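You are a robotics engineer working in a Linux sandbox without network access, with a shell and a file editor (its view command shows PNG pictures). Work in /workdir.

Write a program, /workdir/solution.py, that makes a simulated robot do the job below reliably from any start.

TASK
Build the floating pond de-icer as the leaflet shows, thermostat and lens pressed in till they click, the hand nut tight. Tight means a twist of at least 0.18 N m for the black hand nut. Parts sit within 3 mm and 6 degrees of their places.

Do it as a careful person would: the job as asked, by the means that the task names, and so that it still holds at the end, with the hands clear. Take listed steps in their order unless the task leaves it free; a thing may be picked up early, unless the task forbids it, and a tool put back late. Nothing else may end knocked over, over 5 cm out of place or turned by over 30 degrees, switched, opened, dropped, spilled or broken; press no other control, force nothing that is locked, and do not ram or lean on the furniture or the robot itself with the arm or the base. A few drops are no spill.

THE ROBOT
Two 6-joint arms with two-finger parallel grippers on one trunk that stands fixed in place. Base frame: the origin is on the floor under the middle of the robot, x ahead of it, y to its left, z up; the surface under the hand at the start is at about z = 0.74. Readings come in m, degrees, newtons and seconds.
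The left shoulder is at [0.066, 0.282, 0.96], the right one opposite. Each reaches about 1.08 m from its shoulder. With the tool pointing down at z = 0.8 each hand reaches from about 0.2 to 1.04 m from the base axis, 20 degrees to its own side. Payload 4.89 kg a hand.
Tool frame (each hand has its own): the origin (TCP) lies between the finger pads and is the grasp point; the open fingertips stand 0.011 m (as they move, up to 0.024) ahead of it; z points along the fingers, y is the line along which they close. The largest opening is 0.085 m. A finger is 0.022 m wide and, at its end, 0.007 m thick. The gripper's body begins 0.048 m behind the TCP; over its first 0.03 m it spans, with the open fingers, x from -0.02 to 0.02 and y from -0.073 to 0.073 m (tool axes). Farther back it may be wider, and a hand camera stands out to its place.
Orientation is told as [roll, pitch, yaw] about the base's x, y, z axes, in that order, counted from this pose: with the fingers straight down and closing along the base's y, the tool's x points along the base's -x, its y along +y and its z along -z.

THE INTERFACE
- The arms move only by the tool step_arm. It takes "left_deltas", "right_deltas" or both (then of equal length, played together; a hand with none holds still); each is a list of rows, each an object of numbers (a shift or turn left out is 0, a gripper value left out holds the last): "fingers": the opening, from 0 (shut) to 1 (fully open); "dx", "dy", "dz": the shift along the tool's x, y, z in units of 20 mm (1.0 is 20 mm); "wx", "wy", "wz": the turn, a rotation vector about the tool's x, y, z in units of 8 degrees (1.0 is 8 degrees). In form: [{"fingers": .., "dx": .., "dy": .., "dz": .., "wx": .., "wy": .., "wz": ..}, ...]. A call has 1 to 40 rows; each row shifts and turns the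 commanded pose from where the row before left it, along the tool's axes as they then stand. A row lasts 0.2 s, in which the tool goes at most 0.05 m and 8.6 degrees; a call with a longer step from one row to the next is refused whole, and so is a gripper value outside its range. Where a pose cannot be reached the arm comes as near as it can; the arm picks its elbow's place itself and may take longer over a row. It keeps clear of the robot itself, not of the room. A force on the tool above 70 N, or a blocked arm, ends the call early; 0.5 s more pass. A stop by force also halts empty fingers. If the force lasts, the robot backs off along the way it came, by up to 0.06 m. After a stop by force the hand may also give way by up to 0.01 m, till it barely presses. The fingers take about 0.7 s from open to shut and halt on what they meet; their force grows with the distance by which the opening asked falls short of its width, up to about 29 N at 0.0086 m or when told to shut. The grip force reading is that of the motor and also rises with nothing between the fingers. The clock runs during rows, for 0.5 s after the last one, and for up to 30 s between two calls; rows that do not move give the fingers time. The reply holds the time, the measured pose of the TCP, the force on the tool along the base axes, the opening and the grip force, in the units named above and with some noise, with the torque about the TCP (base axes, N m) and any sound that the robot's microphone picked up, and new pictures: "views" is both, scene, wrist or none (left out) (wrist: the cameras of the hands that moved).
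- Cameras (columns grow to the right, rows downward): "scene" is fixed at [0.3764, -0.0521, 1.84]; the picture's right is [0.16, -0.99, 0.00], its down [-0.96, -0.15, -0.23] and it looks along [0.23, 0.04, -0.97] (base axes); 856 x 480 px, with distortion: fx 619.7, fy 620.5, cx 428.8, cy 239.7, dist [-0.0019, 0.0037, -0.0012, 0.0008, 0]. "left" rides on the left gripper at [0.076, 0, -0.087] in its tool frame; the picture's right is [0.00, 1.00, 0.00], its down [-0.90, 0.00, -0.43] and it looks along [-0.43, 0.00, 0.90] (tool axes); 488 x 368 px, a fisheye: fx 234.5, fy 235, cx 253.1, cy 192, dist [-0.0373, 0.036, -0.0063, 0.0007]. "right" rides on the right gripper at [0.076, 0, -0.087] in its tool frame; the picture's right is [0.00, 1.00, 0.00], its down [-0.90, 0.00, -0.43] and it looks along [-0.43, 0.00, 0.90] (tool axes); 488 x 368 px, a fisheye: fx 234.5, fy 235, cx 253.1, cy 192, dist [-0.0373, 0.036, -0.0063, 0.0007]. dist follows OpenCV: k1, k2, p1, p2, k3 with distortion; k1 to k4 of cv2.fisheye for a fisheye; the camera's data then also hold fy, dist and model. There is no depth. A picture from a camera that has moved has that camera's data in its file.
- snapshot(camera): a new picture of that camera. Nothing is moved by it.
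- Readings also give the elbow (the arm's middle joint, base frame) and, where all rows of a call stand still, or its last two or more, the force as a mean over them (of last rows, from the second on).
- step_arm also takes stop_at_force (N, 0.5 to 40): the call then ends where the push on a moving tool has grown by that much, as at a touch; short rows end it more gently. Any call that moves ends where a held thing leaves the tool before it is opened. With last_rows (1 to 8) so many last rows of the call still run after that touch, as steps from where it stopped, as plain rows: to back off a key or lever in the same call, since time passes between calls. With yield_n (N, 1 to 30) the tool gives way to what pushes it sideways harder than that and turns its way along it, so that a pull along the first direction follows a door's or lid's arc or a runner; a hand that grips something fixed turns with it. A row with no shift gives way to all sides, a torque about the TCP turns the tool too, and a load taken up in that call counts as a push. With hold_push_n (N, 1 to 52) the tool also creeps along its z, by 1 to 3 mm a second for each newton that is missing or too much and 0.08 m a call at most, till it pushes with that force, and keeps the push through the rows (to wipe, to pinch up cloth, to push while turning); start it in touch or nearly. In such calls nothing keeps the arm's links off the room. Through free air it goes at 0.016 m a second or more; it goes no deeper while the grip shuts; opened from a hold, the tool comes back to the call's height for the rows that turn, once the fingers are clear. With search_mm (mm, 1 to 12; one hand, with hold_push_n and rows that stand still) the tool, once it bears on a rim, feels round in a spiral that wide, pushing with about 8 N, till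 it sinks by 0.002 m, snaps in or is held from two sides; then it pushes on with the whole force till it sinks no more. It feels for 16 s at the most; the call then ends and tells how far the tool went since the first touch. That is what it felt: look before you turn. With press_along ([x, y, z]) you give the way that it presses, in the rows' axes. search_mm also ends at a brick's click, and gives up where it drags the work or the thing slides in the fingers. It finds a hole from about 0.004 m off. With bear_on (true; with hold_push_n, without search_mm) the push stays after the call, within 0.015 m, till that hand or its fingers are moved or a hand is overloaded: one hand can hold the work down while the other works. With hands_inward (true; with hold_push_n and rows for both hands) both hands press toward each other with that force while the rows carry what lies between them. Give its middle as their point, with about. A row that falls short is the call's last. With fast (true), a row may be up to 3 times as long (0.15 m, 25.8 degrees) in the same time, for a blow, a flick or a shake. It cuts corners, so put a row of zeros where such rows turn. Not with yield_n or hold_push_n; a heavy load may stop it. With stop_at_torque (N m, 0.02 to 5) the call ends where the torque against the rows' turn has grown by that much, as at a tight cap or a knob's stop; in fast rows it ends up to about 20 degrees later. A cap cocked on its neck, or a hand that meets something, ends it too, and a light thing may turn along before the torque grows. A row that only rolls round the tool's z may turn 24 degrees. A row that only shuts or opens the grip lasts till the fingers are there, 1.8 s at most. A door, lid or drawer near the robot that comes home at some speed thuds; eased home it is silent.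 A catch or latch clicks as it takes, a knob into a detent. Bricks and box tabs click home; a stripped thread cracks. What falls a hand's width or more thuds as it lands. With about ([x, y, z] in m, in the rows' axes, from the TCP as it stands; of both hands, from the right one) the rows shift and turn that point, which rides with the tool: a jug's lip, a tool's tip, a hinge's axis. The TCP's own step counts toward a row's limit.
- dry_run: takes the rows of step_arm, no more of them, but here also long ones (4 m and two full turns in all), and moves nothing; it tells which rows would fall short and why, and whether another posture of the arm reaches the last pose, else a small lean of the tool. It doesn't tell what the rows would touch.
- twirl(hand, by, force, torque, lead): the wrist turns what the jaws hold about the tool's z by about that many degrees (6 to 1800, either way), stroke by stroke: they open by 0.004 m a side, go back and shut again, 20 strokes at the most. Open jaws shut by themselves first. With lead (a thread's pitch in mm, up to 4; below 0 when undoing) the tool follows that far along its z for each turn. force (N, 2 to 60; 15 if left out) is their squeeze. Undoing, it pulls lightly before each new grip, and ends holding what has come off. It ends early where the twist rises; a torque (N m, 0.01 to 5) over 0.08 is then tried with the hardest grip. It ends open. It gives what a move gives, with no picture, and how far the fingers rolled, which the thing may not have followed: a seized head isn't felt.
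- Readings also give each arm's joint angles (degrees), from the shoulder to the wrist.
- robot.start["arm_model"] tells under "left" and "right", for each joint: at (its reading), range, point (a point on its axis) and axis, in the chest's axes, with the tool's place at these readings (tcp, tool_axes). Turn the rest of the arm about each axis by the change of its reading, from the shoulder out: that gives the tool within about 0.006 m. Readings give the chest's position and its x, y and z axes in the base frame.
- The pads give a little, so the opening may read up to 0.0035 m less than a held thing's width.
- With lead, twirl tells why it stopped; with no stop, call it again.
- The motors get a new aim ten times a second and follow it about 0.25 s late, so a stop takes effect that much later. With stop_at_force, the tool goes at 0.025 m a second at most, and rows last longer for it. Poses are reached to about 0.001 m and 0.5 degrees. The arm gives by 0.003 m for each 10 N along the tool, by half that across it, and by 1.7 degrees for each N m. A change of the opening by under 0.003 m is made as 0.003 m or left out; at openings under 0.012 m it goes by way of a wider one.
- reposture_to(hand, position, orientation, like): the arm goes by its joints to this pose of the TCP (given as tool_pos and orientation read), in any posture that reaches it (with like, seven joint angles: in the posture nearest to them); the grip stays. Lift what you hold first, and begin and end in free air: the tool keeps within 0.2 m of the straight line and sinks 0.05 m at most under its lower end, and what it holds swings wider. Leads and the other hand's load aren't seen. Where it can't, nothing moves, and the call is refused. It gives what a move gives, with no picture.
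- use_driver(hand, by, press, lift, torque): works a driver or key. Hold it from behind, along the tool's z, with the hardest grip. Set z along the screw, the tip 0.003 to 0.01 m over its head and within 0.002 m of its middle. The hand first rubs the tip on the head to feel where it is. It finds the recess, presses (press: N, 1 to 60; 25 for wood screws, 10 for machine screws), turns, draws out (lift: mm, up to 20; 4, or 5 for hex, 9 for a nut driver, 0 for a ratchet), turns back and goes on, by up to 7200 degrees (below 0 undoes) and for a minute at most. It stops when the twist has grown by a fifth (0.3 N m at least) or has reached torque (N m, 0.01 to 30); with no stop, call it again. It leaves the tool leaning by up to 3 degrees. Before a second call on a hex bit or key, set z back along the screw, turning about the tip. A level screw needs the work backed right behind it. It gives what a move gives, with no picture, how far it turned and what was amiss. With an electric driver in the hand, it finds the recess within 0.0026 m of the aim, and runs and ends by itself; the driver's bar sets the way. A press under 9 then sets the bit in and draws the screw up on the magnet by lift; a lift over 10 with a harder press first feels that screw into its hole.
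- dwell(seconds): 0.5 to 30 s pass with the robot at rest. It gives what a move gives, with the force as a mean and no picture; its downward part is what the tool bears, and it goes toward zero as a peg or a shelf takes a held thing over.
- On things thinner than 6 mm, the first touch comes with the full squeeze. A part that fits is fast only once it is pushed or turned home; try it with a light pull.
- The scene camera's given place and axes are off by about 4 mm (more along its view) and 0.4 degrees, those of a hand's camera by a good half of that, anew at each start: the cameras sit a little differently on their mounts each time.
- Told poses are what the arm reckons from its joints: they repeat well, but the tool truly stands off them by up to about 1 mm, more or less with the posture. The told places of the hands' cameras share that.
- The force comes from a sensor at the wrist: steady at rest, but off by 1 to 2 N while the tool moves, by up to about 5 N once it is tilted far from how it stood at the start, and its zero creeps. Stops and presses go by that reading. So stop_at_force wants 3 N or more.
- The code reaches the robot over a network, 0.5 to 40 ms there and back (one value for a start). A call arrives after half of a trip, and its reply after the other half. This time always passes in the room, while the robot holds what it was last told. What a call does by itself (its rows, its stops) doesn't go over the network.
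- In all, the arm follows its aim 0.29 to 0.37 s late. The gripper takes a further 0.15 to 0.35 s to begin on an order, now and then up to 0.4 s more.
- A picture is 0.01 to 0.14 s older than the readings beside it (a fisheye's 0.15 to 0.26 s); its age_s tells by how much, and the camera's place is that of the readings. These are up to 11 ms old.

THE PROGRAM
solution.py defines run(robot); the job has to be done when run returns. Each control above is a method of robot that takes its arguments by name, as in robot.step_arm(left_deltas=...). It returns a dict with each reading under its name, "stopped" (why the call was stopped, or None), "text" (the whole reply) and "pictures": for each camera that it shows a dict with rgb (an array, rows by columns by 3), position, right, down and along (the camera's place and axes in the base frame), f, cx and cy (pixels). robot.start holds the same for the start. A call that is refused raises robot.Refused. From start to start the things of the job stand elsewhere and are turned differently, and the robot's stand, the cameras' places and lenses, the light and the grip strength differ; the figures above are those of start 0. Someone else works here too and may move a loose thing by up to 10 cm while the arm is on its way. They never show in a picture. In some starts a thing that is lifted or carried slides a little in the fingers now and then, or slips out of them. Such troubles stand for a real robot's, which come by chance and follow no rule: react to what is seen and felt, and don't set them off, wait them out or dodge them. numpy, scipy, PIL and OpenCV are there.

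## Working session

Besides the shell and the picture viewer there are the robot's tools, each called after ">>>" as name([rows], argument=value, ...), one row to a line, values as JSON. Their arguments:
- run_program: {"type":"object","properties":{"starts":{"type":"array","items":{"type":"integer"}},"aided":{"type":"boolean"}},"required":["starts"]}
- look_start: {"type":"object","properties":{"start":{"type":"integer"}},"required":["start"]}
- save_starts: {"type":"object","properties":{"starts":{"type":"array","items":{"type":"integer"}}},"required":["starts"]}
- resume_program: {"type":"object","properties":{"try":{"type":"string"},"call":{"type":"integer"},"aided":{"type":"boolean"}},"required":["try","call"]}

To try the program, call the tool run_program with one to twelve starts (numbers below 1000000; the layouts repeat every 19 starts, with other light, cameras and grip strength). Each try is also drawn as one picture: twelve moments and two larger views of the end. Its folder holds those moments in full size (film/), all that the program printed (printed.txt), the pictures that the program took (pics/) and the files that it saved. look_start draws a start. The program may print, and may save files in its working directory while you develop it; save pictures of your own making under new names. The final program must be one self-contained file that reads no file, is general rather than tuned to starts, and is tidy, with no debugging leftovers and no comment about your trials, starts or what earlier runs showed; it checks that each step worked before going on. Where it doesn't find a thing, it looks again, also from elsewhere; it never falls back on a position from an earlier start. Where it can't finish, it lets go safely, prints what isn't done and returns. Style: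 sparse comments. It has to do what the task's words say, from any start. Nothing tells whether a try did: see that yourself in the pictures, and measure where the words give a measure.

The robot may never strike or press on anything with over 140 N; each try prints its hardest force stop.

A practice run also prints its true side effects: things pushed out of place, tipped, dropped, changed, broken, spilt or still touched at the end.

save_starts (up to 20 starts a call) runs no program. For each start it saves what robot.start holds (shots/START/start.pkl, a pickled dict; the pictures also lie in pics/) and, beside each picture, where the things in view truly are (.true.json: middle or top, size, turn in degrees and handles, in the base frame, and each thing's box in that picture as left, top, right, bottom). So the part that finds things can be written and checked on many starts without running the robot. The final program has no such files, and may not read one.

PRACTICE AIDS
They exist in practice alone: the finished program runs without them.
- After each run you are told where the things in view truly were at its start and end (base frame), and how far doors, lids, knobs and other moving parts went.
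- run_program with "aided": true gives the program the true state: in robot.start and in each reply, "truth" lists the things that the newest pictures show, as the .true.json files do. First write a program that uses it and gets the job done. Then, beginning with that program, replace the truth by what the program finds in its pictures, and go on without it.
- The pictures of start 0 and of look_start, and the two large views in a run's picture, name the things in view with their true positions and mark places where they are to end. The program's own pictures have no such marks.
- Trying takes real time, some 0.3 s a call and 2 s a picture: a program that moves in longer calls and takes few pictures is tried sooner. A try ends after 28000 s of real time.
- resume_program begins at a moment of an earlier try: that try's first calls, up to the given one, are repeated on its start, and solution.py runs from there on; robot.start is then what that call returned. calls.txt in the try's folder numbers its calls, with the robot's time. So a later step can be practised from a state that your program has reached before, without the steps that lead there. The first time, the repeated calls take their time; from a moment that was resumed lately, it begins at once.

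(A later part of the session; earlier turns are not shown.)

```bash
cd /workdir && ls && wc -l src/*.py dev/*.py && cat dev/make.sh && cat src/a_geom.py src/b_shapes.py src/c_view.py
```

```text
dev
pics
runs
shots
solution.py
src
start0
    91 src/a_geom.py
   194 src/b_shapes.py
   227 src/c_view.py
   182 src/d_find.py
   155 src/e_arm.py
   117 src/f_bench.py
   445 src/g_job.py
    47 dev/base.py
    58 dev/calib0.py
    29 dev/colstat.py
   123 dev/dims.py
    16 dev/hough.py
    94 dev/log.py
    34 dev/ov.py
    32 dev/show.py
     1 dev/start10.py
    25 dev/stats.py
    17 dev/sv.py
    21 dev/t_find.py
     8 dev/t_plug.py
    28 dev/vis.py
   113 dev/x1.py
     9 dev/x2.py
  2066 total
#!/bin/bash
cd /workdir
if [ "$1" = final ]; then cat src/*.py > solution.py; else cat src/*.py dev/log.py $2 > solution.py; fi
python3 -c "import ast;ast.parse(open('solution.py').read())" && python3 solution.py && wc -l solution.py
"""Builds the floating pond de-icer: element, thermostat, float, cover, hand nut, lens."""
import functools
import itertools
import math
from typing import NamedTuple

import cv2
import numpy as np
from scipy.spatial.transform import Rotation

MM = 0.001
TABLE = 0.74
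FLIP = np.diag([-1.0, 1.0, -1.0, 1.0])


class Unfinished(Exception):
    """The job cannot go on."""


class Setback(Exception):
    """One attempt at a step failed; the step may be tried again."""


# ---------------------------------------------------------------- poses

def shift(x=0.0, y=0.0, z=0.0):
    pose = np.eye(4)
    pose[:3, 3] = x, y, z
    return pose


def turn(axis, degrees):
    pose = np.eye(4)
    pose[:3, :3] = Rotation.from_euler(axis, degrees, degrees=True).as_matrix()
    return pose


def nudge(step):
    """Pose from a shift and a rotation vector."""
    pose = shift(*step[:3])
    pose[:3, :3] = Rotation.from_rotvec(step[3:]).as_matrix()
    return pose


def step_of(pose):
    return np.r_[pose[:3, 3], Rotation.from_matrix(pose[:3, :3]).as_rotvec()]


def raised(pose, height):
    return shift(z=height) @ pose


def at_least(pose, height):
    return raised(pose, max(0.0, TABLE + height - pose[2, 3]))


def inv(pose):
    return np.linalg.inv(pose)


def apply(pose, points):
    return np.asarray(points) @ pose[:3, :3].T + pose[:3, 3]


def placed(x, y, height=0.0, yaw=0.0):
    return shift(x, y, TABLE + height) @ turn('z', yaw)


def heading(vector):
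    return math.degrees(math.atan2(vector[1], vector[0]))


def wrap(degrees, period=360.0):
    return (degrees + period / 2) % period - period / 2


def angle_between(a, b):
    return math.degrees(math.atan2(np.linalg.norm(np.cross(a, b)), np.dot(a, b)))


def apart(a, b):
    """Level distance between two poses."""
    return float(np.linalg.norm(a[:2, 3] - b[:2, 3]))


def tip_reach(opening):
    """How far the fingertips stand ahead of the TCP."""
    return float(np.interp(opening / MM, [0, 16, 34, 46, 60, 73, 85],
                           [24, 24.5, 23.5, 21.9, 19, 15.4, 11])) * MM


# ---------------------------------------------------------------- shapes (given in mm)

class Shape:
    """Rings and boxes that hide things, with the edges that a camera sees on them."""

    SPACING = 2.0

    def __init__(self):
        self.rings, self.boxes, self.walls, self.tyres = [], [], [], []
        self.points, self.tangents = np.zeros((0, 3)), np.zeros((0, 3))

    def ring(self, inner, outer, z0, z1, x=0.0):
        self.rings.append(np.array([x, inner, outer, z0, z1]) * MM)
        return self

    def box(self, low, high):
        self.boxes.append((np.minimum(low, high) * MM, np.maximum(low, high) * MM))
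        return self

    def curve(self, points):
        points = np.asarray(points, float) * MM
        steps = np.diff(points, axis=0)
        self.points = np.vstack([self.points, points[:-1] + steps / 2])
        self.tangents = np.vstack([self.tangents, steps / np.linalg.norm(steps, axis=1)[:, None]])
        return self

    def circle(self, radius, z, x=0.0, lobes=0.0):
        count = int(np.clip(2 * np.pi * radius / 1.5, 24, 110))
        a = np.linspace(0, 2 * np.pi, count + 1)
        r = radius / math.cos(np.pi / count) + lobes * np.cos(8 * a)
        return self.curve(np.stack([x + r * np.cos(a), r * np.sin(a), np.full_like(a, z)], 1))

    def line(self, start, end):
        count = max(2, int(math.dist(start, end) / self.SPACING))
        return self.curve(np.linspace(start, end, count + 1))

    def wall(self, radius, z0, z1, x=0.0):
        """A round wall, seen as two lines."""
        self.walls.append(np.array([x, radius, z0, z1]) * MM)
        return self

    def tyre(self, inner, outer, z0, z1, corner):
        """A ring with rounded corners, seen as two outlines."""
        self.tyres.append(np.array([inner, outer, z0, z1, corner]) * MM)
        return self

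    def edges(self, eye):
        points, tangents = [self.points], [self.tangents]
        for x, radius, z0, z1 in self.walls:
            towards = math.atan2(eye[1], eye[0] - x)
            spread = math.acos(min(1.0, radius / max(math.hypot(eye[0] - x, eye[1]), 1e-9)))
            z = np.arange(z0 + 0.75 * MM, z1, 1.5 * MM)
            for a in (towards - spread, towards + spread):
                points.append(np.stack(np.broadcast_arrays(
                    x + radius * math.cos(a), radius * math.sin(a), z), 1))
                tangents.append(np.tile([0.0, 0.0, 1.0], (len(z), 1)))
        a = np.linspace(0, 2 * np.pi, 100, endpoint=False)
        radial = np.stack([np.cos(a), np.sin(a), 0 * a], 1)
        for inner, outer, z0, z1, corner in self.tyres:
            for side, centre in ((1, outer - corner), (-1, inner + corner)):
                rim = radial * centre + [0, 0, (z0 + z1) / 2]
                for _ in range(3):
                    sight = eye - rim
                    normal = side * np.stack([sight[:, 2], -(sight * radial).sum(1)])
                    normal /= np.linalg.norm(normal, axis=0)
                    rim = radial * (centre + corner * normal[0])[:, None]
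                    rim[:, 2] = np.where(normal[1] > 0, z1 - corner, z0 + corner) + corner * normal[1]
                points.append(rim)
                tangents.append(np.cross([0, 0, 1], radial))
        return np.vstack(points), np.vstack(tangents)

    def contains(self, points, margin=0.0):
        x, y, z = np.moveaxis(points, -1, 0)
        inside = np.zeros(x.shape, bool)
        for cx, inner, outer, z0, z1 in self.rings:
            r = np.hypot(x - cx, y)
            inside |= ((r < outer + margin) & (z > z0 - margin) & (z < z1 + margin)
                       & (r > inner - margin if inner else True))
        for low, high in self.boxes:
            inside |= ((points > low - margin) & (points < high + margin)).all(-1)
        for inner, outer, z0, z1, corner in self.tyres:
            r = np.hypot(x, y)
            inside |= np.hypot(r - np.clip(r, inner + corner, outer - corner),
                               z - np.clip(z, z0 + corner, z1 - corner)) < corner + margin
        return inside

    def cloud(self):
        """Points over the surface of the rings and boxes."""
        def steps(low, high):
            return np.linspace(low, high, 2 + int((high - low) / 0.011))

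        points = []
        for low, high in self.boxes:
            block = np.array(list(itertools.product(*map(steps, low, high))))
            points += list(block[((block == low) | (block == high)).any(1)])
        for x, inner, outer, z0, z1 in self.rings:
            points += [(x + r * math.cos(s / r), r * math.sin(s / r), z) for z in (z0, z1)
                       for r in steps(inner + 1e-4, outer) for s in steps(0, 2 * np.pi * r)]
        return np.array(points)


def guard_shape():
    s = Shape().ring(65.5, 73, 0, 36).ring(0, 5, 0, 101).ring(0, 15, 0, 10)
    s.box((13.5, -14.3, 0), (43, 14.3, 11))
    s.circle(73, 36).circle(65.5, 36).circle(73, 0).circle(15, 10).wall(5, 20, 88)
    s.line((13.5, -14, 11), (13.5, 14, 11)).line((43, -11, 11), (43, 11, 11))
    for side in (1, -1):
        s.box((20, side * 11.5, 0), (43, side * 14.3, 18))
        s.line((20, side * 14.3, 18), (43, side * 14.3, 18))
        for a in (45, 135, 225, 315):
            s.line(*apply(turn('z', a), [(20, side * 3.5, 3), (57, side * 3.5, 3)]))
    return s


def element_shape():
    s = Shape().ring(5.4, 14, 0, 22.5).ring(8.6, 11.6, 0, 16, -31).ring(0, 8.5, 0, 69, 32.5)
    s.ring(48, 55, 0, 6).box((12, -11, 0), (54, 11, 15)).box((-40, -6, 0), (-10, 6, 8))
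    s.circle(14, 22.5).circle(5.2, 22.5).circle(11.6, 16, -31).circle(8.9, 16, -31)
    s.circle(8.5, 68.5, 32.5).circle(8.5, 15, 32.5).wall(8.5, 15, 68, 32.5)
    s.line((15, 11, 15), (54, 11, 15)).line((15, -11, 15), (54, -11, 15))
    return s.line((54, -11, 15), (54, 11, 15))


def cover_shape():
    s = Shape().ring(0, 58, 0, 4).ring(5.5, 17, 0, 17).ring(8.4, 11.4, 0, 11, -35)
    s.circle(58, 4).circle(58, 0).circle(17, 17).circle(5.5, 17).circle(9.7, 4, 33)
    return s.circle(11.4, 11, -35).circle(8.3, 11, -35)


def nut_shape():
    s = Shape().ring(3.5, 15.5, 7, 19).ring(3.5, 10, 0, 7)
    return s.circle(16.2, 19, lobes=0.7).circle(16.2, 7, lobes=0.7).circle(3.5, 19)


def gripper_shape(opening):
    s = Shape().box((-22, -75, -150), (22, 75, -45))
    half, tip = opening / MM / 2, tip_reach(opening) / MM
    for side in (1, -1):
        s.box((-12, side * (half - 0.5), tip + 1), (12, side * (half + 9), tip - 40))
        s.box((-15, side * (half + 4), tip - 18), (15, side * (half + 17), tip - 45))
        s.box((-21, side * (half - 3), tip - 38), (21, side * (half + 34), -50))
    return s


@functools.lru_cache
def hand_cloud(opening_mm):
    """Gripper, camera and wrist."""
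    hand = gripper_shape(opening_mm * MM).box((20, -25, -125), (108, 25, -78))
    return hand.box((-48, -48, -300), (48, 48, -125)).cloud()


class Plug:
    """A small round part with a coloured body; the profiles list (radius, z) about its middle."""

    def __init__(self, paint, body, metal=()):
        self.paint = paint
        self.length = 2 * body[-1][1] * MM
        angles = np.linspace(0, 2 * np.pi, 32, endpoint=False)
        self.sections = [np.array([(r * math.cos(a), r * math.sin(a), z) for r, z in profile for a in angles]) * MM
                         for profile in (body, metal) if profile]


PLUGS = {
    'thermostat': Plug('red', [(8, -2.5), (8, 11.5), (7, 12.5)], [(8, -12.5), (8, -2.5)]),
    'lens': Plug('amber', [(8, -11), (8, 8), (6.5, 11)]),
}

SHAPES = {
    'guard': guard_shape(),
    'element': element_shape(),
    'thermostat': Shape().ring(0, 8, -12.5, 12.5),
    'float': Shape().tyre(43, 88, 0, 38, 10.5),
    'cover': cover_shape(),
    'nut': nut_shape(),
    'lens': Shape().ring(0, 8, -11, 11),
}

# the room that a thing takes, however it is turned
BULKS = {
    'float': Shape().ring(0, 88, 0, 38),
    'guard': Shape().ring(0, 73, 0, 36).ring(0, 6, 0, 101),
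    'cover': Shape().ring(0, 58, 0, 4).ring(0, 46, 0, 17),
    'element': Shape().ring(0, 55, 0, 22).ring(0, 42, 0, 70),
    'nut': Shape().ring(0, 17, 0, 19),
    'thermostat': Shape().ring(0, 15, -15, 15),
    'lens': Shape().ring(0, 14, -14, 14),
}
LEAFLET, LEAFLET_LEAN = Shape().box((0, -212, 0), (200, 212, 308)), 29


def radius_of(name):
    return BULKS[name].rings[0][2]


# ---------------------------------------------------------------- pictures and edge fitting

def ramp(values, zero, one):
    return np.clip((values - zero) / (one - zero), 0, 1)


def grid(centre, half, step, height):
    """Level grid of points; x runs down the rows."""
    steps = np.arange(-round(half / step), round(half / step) + 1) * step
    return np.stack(np.broadcast_arrays(centre[0] + steps[:, None], centre[1] + steps, TABLE + height), -1)


class View:
    """A hand camera's picture, with the camera's pose and the gripper in front of it."""

    def __init__(self, picture, correction, gripper, wood=None):
        self.rgb = np.ascontiguousarray(picture['rgb'][..., :3])
        self.focal = np.array([picture['f'], picture['fy']])
        self.centre = np.array([picture['cx'], picture['cy']])
        self.dist = picture['dist']
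        u, _, vt = np.linalg.svd(np.stack([picture[k] for k in ('right', 'down', 'along')], 1))
        self.told = shift(*picture['position'])
        self.told[:3, :3] = u @ vt
        self.correction, self.gripper, self.wood = correction, gripper, wood
        root = np.sqrt(self.rgb.astype(np.float32))
        grey = root.mean(2, keepdims=True)
        self.tone = (2 * root - grey) * np.float32(12 / np.percentile(grey, 70))

    @property
    def pose(self):
        return self.told @ nudge(self.correction)

    def project(self, points):
        x, y, z = np.moveaxis(apply(inv(self.pose), points), -1, 0)
        r = np.hypot(x, y) + 1e-12
        t = np.arctan2(r, z)
        gain = t * np.polyval([*self.dist[3::-1], 1.0], t * t) / r
        return np.stack([x * gain, y * gain], -1) * self.focal + self.centre

    def in_frame(self, pixels):
        height, width = self.rgb.shape[:2]
        return (((pixels > 3) & (pixels < (width - 4, height - 4))).all(-1)
                & (np.linalg.norm(pixels - self.centre, axis=-1) < 1.02 * self.focal[0]))

    def sees(self, points, bodies=()):
        sight = self.pose[:3, 3] - points
        sight /= np.linalg.norm(sight, axis=1)[:, None]
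        depths = np.r_[1:10:1.0, 10:40:2.0, 40:200:4.0] * MM
        rays = points[:, None] + sight[:, None] * depths[:, None]
        seen = self.in_frame(self.project(points))
        for shape, pose in [self.gripper, *bodies]:
            seen &= ~shape.contains(apply(inv(pose), rays), -0.25 * MM).any(1)
        return seen

    def sample(self, image, pixels, order=cv2.INTER_LINEAR):
        pixels = pixels.astype(np.float32)
        return cv2.remap(image, pixels[..., 0], pixels[..., 1], order)

    def unhidden(self):
        """1 where the picture shows something other than the gripper."""
        rows, columns = np.indices(self.rgb.shape[:2])
        mask = self.in_frame(np.stack([columns, rows], -1)).astype(np.uint8)
        shape, pose = self.gripper
        for low, high in shape.boxes:
            points = np.array(list(itertools.product(*np.linspace(low, high, 6).T)))
            pixels = self.project(apply(pose, points)).round().astype(np.int32)
            cv2.fillConvexPoly(mask, cv2.convexHull(pixels), 0)
        return mask.astype(np.float32)

    def hues(self):
        """Log of red over green, of green over blue, and of the brightness."""
        rgb = cv2.GaussianBlur(self.rgb.astype(np.float32), (0, 0), 0.6) + 8
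        return np.log(np.dstack([rgb[..., :2] / rgb[..., 1:], rgb.mean(2)]))

    def wood_hue(self):
        """The hue of the table top, which fills most of what lies below the camera."""
        points = grid(self.pose[:2, 3] + (0.1, 0), 0.2, 0.01, 0)
        pixels = self.project(points)
        return np.median(self.sample(self.hues, pixels)[self.sample(self.unhidden, pixels) > 0.9], 0)[:2]

    def paints(self):
        """0..1 for each pixel and kind of surface, judged against the wood."""
        a, b, level = np.moveaxis(self.hues - np.float32([*self.wood, 0]), -1, 0)
        wood = ramp(np.hypot(a, b), 0.12, 0.06)
        lit = (wood > 0.5) & (self.unhidden > 0)
        level = level - (np.median(level[lit]) if lit.sum() > 2000 else np.percentile(level, 80))
        teal, warm = ramp(-a, 0.2, 0.35), ramp(a + b, 0.15, 0.4)
        grey = ramp(-a - b, 0.07, 0.18) * (1 - teal)
        return {'wood': wood * ramp(level, -0.7, -0.45), 'teal': teal, 'grey': grey,
                'dark': grey * ramp(-level, 0.15, 0.35), 'light': grey * ramp(level, -0.2, 0.05),
                'red': ramp(a - b, 0.15, 0.35) * ramp(a, 0.05, 0.15) * ramp(b, 0.2, 0.1),
                'amber': warm * ramp(b - a, -0.1, 0.03), 'orange': warm * ramp(np.abs(a - b - 0.08), 0.3, 0.15)}

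    def matte(self, paint):
        """The share of each pixel that red or amber covers, whatever the shading."""
        rgb = self.rgb.astype(np.float32)
        excess = rgb[..., 0] - (rgb[..., 1] * math.exp(self.wood[0]) + rgb[..., 2] * math.exp(sum(self.wood))) / 2
        near = np.ones((5, 5), np.uint8)
        peak = cv2.dilate(cv2.GaussianBlur(excess, (0, 0), 0.8), near)
        return np.clip(excess / np.maximum(peak, 12), 0, 1) * cv2.dilate(self.paints[paint], near)

    def tensor(self):
        gy, gx = np.gradient(cv2.GaussianBlur(self.tone, (0, 0), 0.7), axis=(0, 1))
        return np.stack([(gx * gx).sum(2), (gx * gy).sum(2), (gy * gy).sum(2)], -1)

    def edge_strength(self, pixels, normals):
        """0..1: how clearly an edge with that normal runs through these pixels."""
        xx, xy, yy = np.moveaxis(self.sample(self.tensor, pixels), -1, 0)
        nx, ny = normals[..., 0], normals[..., 1]
        across = np.maximum(nx * nx * xx + 2 * nx * ny * xy + ny * ny * yy, 0)
        clear = np.maximum(across - 3 * (xx + yy - across), 0)
        return np.sqrt(clear / (clear + 1.0))

    def nearest_edges(self, pixels, normals, reach):
        """Distance along each normal to the likeliest edge, and its contrast."""
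        t = np.arange(-reach - 1, reach + 1.01, 0.5)
        line = pixels[:, None] + normals[:, None] * t[:, None]
        side = (normals[:, ::-1] * (-1, 1))[:, None]
        profile = sum(self.sample(self.tone, line + k * side, cv2.INTER_CUBIC) for k in (-1, 0, 1)) / 3
        slope = np.linalg.norm(profile[:, 2:] - profile[:, :-2], axis=2)
        left, mid, right, t = slope[:, :-2], slope[:, 1:-1], slope[:, 2:], t[2:-2]
        merit = mid * ((mid >= left) & (mid > right)) * np.exp(-0.85 * (t / reach) ** 2)
        best = (np.arange(len(pixels)), merit.argmax(1))
        bend = np.minimum(left[best] - 2 * mid[best] + right[best], -1e-6)
        between = np.clip(0.25 * (left[best] - right[best]) / bend, -0.5, 0.5)
        return t[best[1]] + between, mid[best] * (merit[best] > 0)


class Trace:
    """The visible edge points of a shape in one view."""

    def __init__(self, view, shape, pose, bodies):
        points, tangents = shape.edges(apply(inv(pose), view.pose[:3, 3]))
        seen = view.sees(apply(pose, points), [(shape, pose), *bodies])
        self.view, self.points, self.tangents = view, points[seen], tangents[seen]

    def project(self, pose):
        pixels = self.view.project(apply(pose, self.points))
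        along = self.view.project(apply(pose, self.points + 1e-4 * self.tangents)) - pixels
        along /= np.linalg.norm(along, axis=1)[:, None] + 1e-12
        return pixels, along[:, ::-1] * (-1, 1)


def traces_of(views, shape, pose, bodies):
    traces = (Trace(view, shape, pose, bodies) for view in views)
    return [trace for trace in traces if len(trace.points) >= 10]


def search(views, shape, poses, bodies=()):
    """The pose among these whose edges the pictures show best, and its score."""
    poses = np.asarray(poses)
    scores, count = np.zeros(len(poses)), 0
    for trace in traces_of(views, shape, poses[len(poses) // 2], bodies):
        keep = slice(None, None, 1 + len(trace.points) // 220)
        ends = (trace.points[keep], trace.points[keep] + 1e-4 * trace.tangents[keep])
        here, there = (trace.view.project(p @ poses[:, :3, :3].transpose(0, 2, 1) + poses[:, None, :3, 3])
                       for p in ends)
        along = (there - here) / (np.linalg.norm(there - here, axis=2, keepdims=True) + 1e-12)
        scores += trace.view.edge_strength(here, along[..., ::-1] * (-1, 1)).sum(1)
        count += here.shape[1]
    return poses[scores.argmax()], scores.max() / max(count, 1)


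def poses_round(pose, frame, **spans):
    """Poses near this one; spans give (half range, step) in mm or degrees along the frame's axes."""
    axes = []
    for key in ('x', 'y', 'z', 'rx', 'ry', 'rz'):
        half, step = spans.get(key, (0, 1))
        count = int(round(half / step))
        axes.append(np.arange(-count, count + 1) * step * (MM if len(key) == 1 else np.pi / 180))
    steps = np.array(list(itertools.product(*axes)))
    moves = np.tile(np.eye(4), (len(steps), 1, 1))
    moves[:, :3, 3] = steps[:, :3]
    moves[:, :3, :3] = Rotation.from_rotvec(steps[:, 3:]).as_matrix()
    return frame @ moves @ inv(frame) @ pose


def refine(views, shape, pose, frame, spread, bodies=(), calibrate=False, reaches=(2.5, 2, 1.5, 1.5)):
    """Fits a shape to the edges. Returns its pose and the share of its edges that were found.

    spread says how far (mm, degrees) it may move along the frame's axes. With calibrate,
    the correction that the views share is fitted too.
    """
    units = np.array([MM] * 3 + [np.pi / 180] * 3)
    prior = np.maximum(spread, 1e-4) * units
    local, state, match = inv(frame) @ pose, np.zeros(6), 0.0
    if calibrate:
        correction = views[0].correction
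        prior = np.r_[prior, np.array([3, 3, 5, 0.3, 0.3, 0.3]) * units]
    for reach in reaches:
        offsets, contrasts, slopes = [], [], []
        for trace in traces_of(views, shape, pose, bodies):
            view = trace.view
            pixels, normals = trace.project(pose)
            offset, contrast = view.nearest_edges(pixels, normals, reach)
            world = apply(pose, trace.points)
            slope = np.stack([((view.project(world + 1e-5 * axis) - pixels) * normals).sum(1) / 1e-5
                              for axis in np.eye(3)], 1)
            blocks = []
            for sign, origin in [(1, frame @ shift(*state[:3]))] + [(-1, view.pose)] * calibrate:
                blocks += [sign * slope @ origin[:3, :3],
                           sign * np.cross(world - origin[:3, 3], slope) @ origin[:3, :3]]
            offsets.append(offset)
            contrasts.append(contrast)
            slopes.append(np.hstack(blocks))
        if not offsets:
            return pose, 0.0
        offset, contrast, slope = np.concatenate(offsets), np.concatenate(contrasts), np.vstack(slopes)
        trust = np.clip((contrast - 0.3) / 1.5, 0, 1) / 0.8 ** 2
        known = np.r_[state, correction] if calibrate else state
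        step = np.zeros(len(prior))
        for _ in range(5):
            weight = trust / (1 + ((offset - slope @ step) / (0.3 * reach)) ** 2)
            step = np.linalg.solve(slope.T @ (slope * weight[:, None]) + np.diag(prior ** -2.0),
                                   slope.T @ (weight * offset) - known / prior ** 2)
        state += step[:6]
        if calibrate:
            correction += step[6:]
        pose = frame @ nudge(state) @ local
        match = float(np.mean((np.abs(offset - slope @ step) < 0.7) & (contrast > 0.6)))
    return pose, match
```

```bash
cd /workdir && cat src/d_find.py src/e_arm.py
```

```text
# ---------------------------------------------------------------- finding things by colour

def band(inner, outer):
    return lambda x, y: (np.hypot(x, y) >= inner) & (np.hypot(x, y) <= outer)


def strip(near, far, inner, outer):
    return lambda x, y: (x >= near) & (x <= far) & (np.abs(y) >= inner) & (np.abs(y) <= outer)


# paint, height and region (mm), and the share of the region that should have this paint
PATTERNS = {
    'leaflet': [('light', 5, strip(3, 12, 0, 205), 0.8), ('wood', 0, strip(-14, -5, 0, 205), 0.7),
                ('light', 5, strip(3, 12, 185, 205), 0.8), ('wood', 0, strip(-4, 12, 220, 240), 0.7),
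                ('grey', 70, strip(20, 70, 0, 190), 0.6)],
    'float': [('dark', 32, band(52, 78), 0.85), ('wood', 10, band(0, 25), 0.5), ('wood', 20, band(98, 106), 0.6)],
    'guard': [('dark', 32, band(65, 73), 0.7), ('orange', 10, band(15, 42), 0.08), ('wood', 32, band(82, 90), 0.5)],
    'cover': [('teal', 5, band(0, 55), 0.7), ('wood', 5, band(64, 70), 0.6)],
    'element': [('grey', 5, band(48, 55), 0.65), ('grey', 20, band(0, 13), 0.7), ('wood', 5, band(61, 68), 0.7),
                ('light', 5, band(48, 55), 0.3), ('wood', 5, band(20, 42), 0.35)],
    'nut': [('dark', 15, band(0, 13), 0.75), ('wood', 10, band(25, 31), 0.7)],
    'thermostat': [('red', 10, band(0, 6), 0.5), ('wood', 10, band(22, 28), 0.6)],
    'lens': [('amber', 10, band(0, 7), 0.6), ('wood', 10, band(20, 26), 0.6)],
}
FOUND = 0.7

# paint, its sign and places (mm) that tell how a part is turned
MARKS = {
    'guard': ('orange', 1, [(x, y, 11) for x in (22, 30, 38) for y in (-9, 0, 9)]),
    'element': ('dark', 1, [(32.5, 0, z) for z in range(20, 70, 6)]),
    'cover': ('teal', -1, [(x, y, 3) for x in (29, 33, 37) for y in (-4, 0, 4)]),
}


class Chart:
    """The table from above, merged from some views."""

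    CELL = 3 * MM

    def __init__(self, views, centre, half):
        self.views = views
        self.points = grid(centre, half, self.CELL, 0)
        self.sights = {}

    def layer(self, paint, height):
        """The paint at that height, times how well each cell is seen; and the latter."""
        if height not in self.sights:
            points = raised(np.eye(4), height * MM)[:3, 3] + self.points
            self.sights[height] = []
            for view in self.views:
                sight = view.pose[:3, 3] - points
                pixels = view.project(points).astype(np.float32)
                weight = view.sample(view.unhidden, pixels) * (sight[..., 2] / (sight ** 2).sum(2)) ** 2
                self.sights[height].append((view, pixels, weight.astype(np.float32)))
        total = sum(weight for _, _, weight in self.sights[height])
        merged = sum(view.sample(view.paints[paint], pixels) * weight for view, pixels, weight in self.sights[height])
        return merged / np.maximum(total, 0.3), np.minimum(total / 0.3, 1)

    def distance(self, pose):
        return np.linalg.norm(self.points[..., :2] - pose[:2, 3], axis=2)

    def shows(self, pose):
        near = self.distance(pose) < 0.04
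        return near.any() and self.layer('wood', 10)[1][near].min() > 0.9

    def find(self, name, allowed=True, yaws=(0,)):
        """The likeliest pose of a thing among the allowed cells, or None."""
        best, best_score = None, FOUND
        reach = 0.25 if name == 'leaflet' else 0.11
        layers = [self.layer(paint, height) for paint, height, _, _ in PATTERNS[name]]
        for yaw in yaws:
            x, y, _ = np.moveaxis(apply(turn('z', -yaw), grid((0, 0), reach, self.CELL, 0)) / MM, -1, 0)
            score = allowed
            for images, (_, _, region, share) in zip(layers, PATTERNS[name]):
                kernel = np.float32(region(x, y) / region(x, y).sum())
                have, shown = (cv2.filter2D(image, -1, kernel, borderType=cv2.BORDER_CONSTANT) for image in images)
                ratio = have / np.maximum(shown, 0.5) / share
                score = score * np.minimum(ratio, 0.85 + 0.15 * ratio)
            cell = np.unravel_index(score.argmax(), score.shape)
            if score[cell] > best_score:
                best, best_score = placed(*self.points[cell][:2], 0, yaw), score[cell]
        return best

    def table_corner(self, leaflet):
        """The x of the table's near edge and the y of its right edge."""
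        wood, seen = self.layer('wood', 0)
        xs, ys = self.points[:, 0, 0], self.points[0, :, 1]
        rows, columns = xs < leaflet[0, 3] - 0.03, np.abs(ys) < 0.4
        near = xs[np.cumsum(wood[rows][:, columns].mean(1) - 0.8).argmin()]
        rows &= xs > near
        return near, ys[np.cumsum(wood[rows][:, ys < 0].mean(0) - 0.7).argmin()]


def fit_level(view, name, pose, bodies=(), span=4, twist=0):
    """Fits a level part that lies within span (mm) and twist (degrees) of this pose."""
    frame = shift(*pose[:3, 3])
    step = 1 if span < 5 else 2
    near = poses_round(pose, frame, x=(span, step), y=(span, step), rz=(twist, 2.5))
    pose, _ = search([view], SHAPES[name], near, bodies)
    return refine([view], SHAPES[name], pose, frame, [3, 3, 0, 0, 0, 4 * bool(twist)], bodies)


def fit_turned(view, name, pose, bodies=()):
    """Fits a level part that may be turned any way."""
    if name not in MARKS:
        return fit_level(view, name, pose, bodies, 8, 22.5 if name == 'nut' else 0)
    paint, sign, marks = MARKS[name]
    frame, rated = shift(*pose[:3, 3]), []
    for yaw in range(0, 360, 15):
        near = poses_round(frame @ turn('z', yaw), frame, x=(8, 2), y=(8, 2), rz=(5, 5))
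        pose, score = search([view], SHAPES[name], near, bodies)
        pixels = view.project(apply(pose, np.array([marks]) * MM))
        rated.append((score + 0.2 * sign * view.sample(view.paints[paint], pixels).mean(), pose))
    return fit_level(view, name, max(rated, key=lambda entry: entry[0])[1], bodies, 2, 5)


def lying(pose):
    return abs(pose[2, 2]) < 0.5


def footing(pose):
    """The level frame on the table under a part; for one that lies, x points to its top."""
    return placed(*pose[:2, 3], 0, heading(pose[:3, 2] if lying(pose) else pose[:3, 0]))


def plug_on_table(name, x, y, yaw, pitch):
    """Pitch 0 stands upright, 90 lies with its top towards the yaw, 180 stands on its top."""
    return placed(x, y, 8 * MM if pitch == 90 else PLUGS[name].length / 2, yaw) @ turn('y', pitch)


class Outline:
    """Rates poses of a plug by how its outline covers its colour in a view."""

    CELLS, SIDE = 300, 0.054

    def __init__(self, view, name, pose, with_metal=False):
        self.view, self.plug = view, PLUGS[name]
        self.step = view.focal[0] * self.SIDE / self.CELLS / np.linalg.norm(view.pose[:3, 3] - pose[:3, 3])
        self.corner = view.project(pose[:3, 3]) - self.step * self.CELLS / 2
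        pixels = self.corner + self.step * np.indices((self.CELLS, self.CELLS)).transpose(2, 1, 0)
        area = view.sample(view.unhidden, pixels) * np.float32(self.SIDE / self.CELLS / MM) ** 2
        colour = ramp(view.sample(view.matte(self.plug.paint), pixels, cv2.INTER_CUBIC), 0.25, 0.7)
        self.gains = [(2 * colour - 1) * area, (view.sample(view.paints['grey'], pixels) - 0.3) * area * with_metal]
        self.full = max(float(np.maximum(self.gains[0], 0).sum()), 100.0)

    def rate(self, pose):
        """Covered area less stray area, in square mm."""
        sections = list(enumerate(self.plug.sections))
        if apply(inv(pose), self.view.pose[:3, 3])[2] > 0:
            sections.reverse()
        labels = np.full((self.CELLS, self.CELLS), 255, np.uint8)
        for label, points in sections:
            cells = (self.view.project(apply(pose, points)) - self.corner) / self.step
            cv2.fillConvexPoly(labels, cv2.convexHull(np.int32(np.round(cells * 16))), label, shift=4)
        return sum(float(self.gains[label][labels == label].sum()) for label, _ in sections)

    def climb(self, pose, frame, steps, rounds=5):
        """Improves the pose by halving steps (mm, degrees) along the frame's axes; returns it and its rating."""
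        moves = np.diag(np.r_[np.multiply(steps[:3], MM), np.radians(steps[3:])])
        local, state, best = inv(frame) @ pose, np.zeros(6), self.rate(pose)
        for halving in range(rounds):
            for move in list(moves[moves.any(1)] / 2 ** halving) * 2:
                for sign in (1, -1):
                    while (rating := self.rate(frame @ nudge(state + sign * move) @ local)) > best:
                        state, best = state + sign * move, rating
        return frame @ nudge(state) @ local, best

    def settle(self, pose, step=2.0, rounds=5):
        """The same for a plug that rests on the table."""
        return self.climb(pose, footing(pose), [step, step, 0, 0, 0, 4 * step * lying(pose)], rounds)


def fit_plug(view, name, pose, pitches=(90, 0, 180)):
    """Tells how a plug rests on the table. Returns its pose, the fit's quality and its lead over the reverse."""
    outline = Outline(view, name, pose, with_metal=True)
    starts = [plug_on_table(name, *pose[:2, 3], yaw, pitch)
              for pitch in pitches for yaw in range(0, 360, 45 if pitch == 90 else 360)]
    pose, _ = max((outline.settle(start, 3, 4) for start in starts), key=lambda fit: fit[1])
    fits = sorted((outline.settle(pose @ turn('y', flip), 1) for flip in (0, 180)), key=lambda fit: -fit[1])
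    return fits[0][0], fits[0][1] / outline.full, fits[0][1] - fits[1][1]


# ---------------------------------------------------------------- arms

def tool_at(point, yaw, lean=0.0):
    """Tool pose; at yaw 0 the camera is on the robot's side, and lean lifts the camera."""
    return shift(*point) @ turn('z', yaw) @ turn('y', lean) @ FLIP


def split(pose):
    """A tool pose's tilt from the vertical, as a rotation vector, and its yaw about its own axis."""
    axis = np.cross([0, 0, -1], pose[:3, 2])
    tilt = axis / max(np.linalg.norm(axis), 1e-12) * math.radians(angle_between([0, 0, -1], pose[:3, 2]))
    return tilt, heading(Rotation.from_rotvec(-tilt).apply(-pose[:3, 0]))


class Arm:
    """One arm with its readings; keeps track of the commanded pose."""

    def __init__(self, robot, side):
        self.robot, self.side = robot, side
        self.sign = 1 if side == 'left' else -1
        model = robot.start['arm_model'][side]
        point = np.array(model['point']) + robot.start['chest position']
        axis = np.array(model['axis'][1])
        self.shoulder = point[0]
        self.offset = abs((point[6] - point[0]) @ axis)
        self.length = sum(np.linalg.norm(np.cross(point[b] - point[a], axis)) for a, b in ((1, 3), (3, 4)))
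        self.link = abs((point[6] - point[4]) @ model['axis'][5])
        self.hand = abs(np.subtract(model['tcp'], model['point'][5]) @ model['axis'][6])
        self.correction, self.wood, self.calibrated = np.zeros(6), None, False
        self.load, self.grasp, self.heard = None, None, ''
        self.read(robot.start)
        self.forget_aim()

    def read(self, reply):
        side = self.side
        self.pose = shift(*reply[side + '_tool_pos']) @ turn('xyz', reply[side + '_orientation']) @ FLIP
        self.opening = reply[side + '_grip_width']
        self.force = np.array(reply.get(side + '_mean force', reply[side + '_force']))
        self.heard += str(reply.get('heard', ''))
        return reply

    def forget_aim(self):
        self.aim, self.samples = self.pose.copy(), 1

    def posture(self, pose):
        """Spare reach at this tool pose, and the wrist's roll."""
        wrist = pose[:3, 3] - self.hand * pose[:3, 2] - self.shoulder
        span = max(math.hypot(*wrist[:2]), self.offset + 1e-6)
        bearing = math.radians(heading(wrist)) + self.sign * math.asin(self.offset / span)
        across = np.array([-math.sin(bearing), math.cos(bearing), 0])
        link = np.cross(pose[:3, 2], across)
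        link /= np.linalg.norm(link)
        stretch = np.linalg.norm(np.cross(wrist - self.link * link, across))
        roll = math.degrees(math.atan2(-link @ pose[:3, 1], -link @ pose[:3, 0]))
        return self.length - stretch, roll

    def reaches(self, pose, spare=0.012):
        left, roll = self.posture(pose)
        return spare < left < self.length - 0.26 and abs(roll) < 168

    def within(self, pose):
        """The pose, drawn towards the shoulder until the arm reaches it."""
        while self.posture(pose)[0] < 0.015:
            way = self.shoulder[:2] - pose[:2, 3]
            pose = shift(*0.005 * way / np.linalg.norm(way)) @ pose
        return pose

    def path(self, start, goal, speed=0.03):
        """Poses a row apart, eased at both ends, that keep the wrist inside its range."""
        (tilt0, yaw0), (tilt1, yaw1) = split(start), split(goal)
        rolled = self.posture(goal)[1] - self.posture(start)[1]
        spin = rolled + wrap(yaw1 - yaw0 - rolled)
        distance = np.linalg.norm(goal[:3, 3] - start[:3, 3])
        rows = max(distance / speed, math.hypot(spin, math.degrees(np.linalg.norm(tilt1 - tilt0))) / 7.0)
        weights = np.ones(max(1, math.ceil(rows)))
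        if rows > 2 and speed > 0.01:
            weights = np.r_[0.3, 0.7, weights[1:], 0.7, 0.3]
        poses = []
        for t in np.cumsum(weights) / weights.sum():
            point = start[:3, 3] + t * (goal[:3, 3] - start[:3, 3])
            poses.append(nudge(np.r_[point, tilt0 + t * (tilt1 - tilt0)]) @ turn('z', yaw0 + t * spin) @ FLIP)
        return poses

    def play(self, poses, opening=None, **options):
        """Runs through the poses. Returns why the call stopped, or None."""
        for first in range(0, len(poses), 40):
            batch, rows = poses[first:first + 40], []
            for before, after in zip([self.aim] + batch, batch):
                step = step_of(inv(before) @ after) / np.array([0.02] * 3 + [math.radians(8)] * 3)
                rows.append(dict(zip(('dx', 'dy', 'dz', 'wx', 'wy', 'wz'), np.round(step, 6).tolist())))
            if opening is not None:
                rows[0]['fingers'] = float(np.clip(opening / 0.085, 0, 1))
            start = self.aim
            stopped = self.read(self.robot.step_arm(**{self.side + '_deltas': rows}, **options))['stopped']
            self.aim = batch[-1]
            if stopped or 'hold_push_n' in options:
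                way = self.aim[:3, 3] - start[:3, 3]
                if stopped and 'as far along' in stopped and np.allclose(start[:3, :3], self.aim[:3, :3], atol=1e-4):
                    self.aim = shift(*way * ((self.pose[:3, 3] - start[:3, 3]) @ way) / (way @ way + 1e-12)) @ start
                else:
                    self.forget_aim()
                return stopped
        return None

    def move(self, *goals, speed=0.03, opening=None):
        """A move through free air; the readings then correct the tracked aim."""
        for goals in (goals, goals[-1:]):
            poses = [self.aim]
            for goal in goals:
                poses += self.path(poses[-1], goal, speed)
            stopped = self.play(poses[1:] + [poses[-1]] * 2, opening)
            if stopped:
                raise Setback(f'the {self.side} arm stopped: {stopped}')
            error = step_of(inv(self.aim) @ self.pose)
            if np.linalg.norm(error[:3]) < 0.005:
                self.samples = 1 if np.linalg.norm(error[:3]) > 0.002 else min(self.samples + 1, 8)
                self.aim = self.aim @ nudge(error / self.samples)
                return
            self.forget_aim()
        raise Setback(f'the {self.side} arm fell short')

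    def spin(self, goal):
        """Shifts to the goal, then rolls there in long steps."""
        start = shift(*goal[:3, 3] - self.aim[:3, 3]) @ self.aim
        roll = self.posture(start)[1] - self.posture(goal)[1]
        start = goal @ turn('z', -roll)
        rolls = np.linspace(0, roll, 2 + int(abs(roll) / 22))
        if stopped := self.play([start @ turn('z', a) for a in rolls] + [goal] * 2):
            raise Setback(f'the {self.side} arm stopped: {stopped}')

    def feel(self, goal, force=4.0, step=0.002, **options):
        """A straight move that ends at a touch. Returns whether it touched."""
        start = self.aim
        way = goal[:3, 3] - start[:3, 3]
        rows = min(40, max(1, math.ceil(np.linalg.norm(way) / step)))
        poses = [shift(*way * (k + 1) / rows) @ start for k in range(rows)]
        return bool(self.play(poses, stop_at_force=force, **options))

    def grip(self, opening):
        self.play([self.aim], opening)

    def holds(self):
        return self.load is not None and abs(self.opening - self.grasp.width) < 0.005

    def held(self):
        return self.pose @ self.grasp.hold

    def look(self):
        picture = self.robot.snapshot(camera=self.side)['pictures'][self.side]
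        view = View(picture, self.correction, (gripper_shape(self.opening), self.pose), self.wood)
        if self.wood is None:
            self.wood = view.wood = view.wood_hue()
        return view
```

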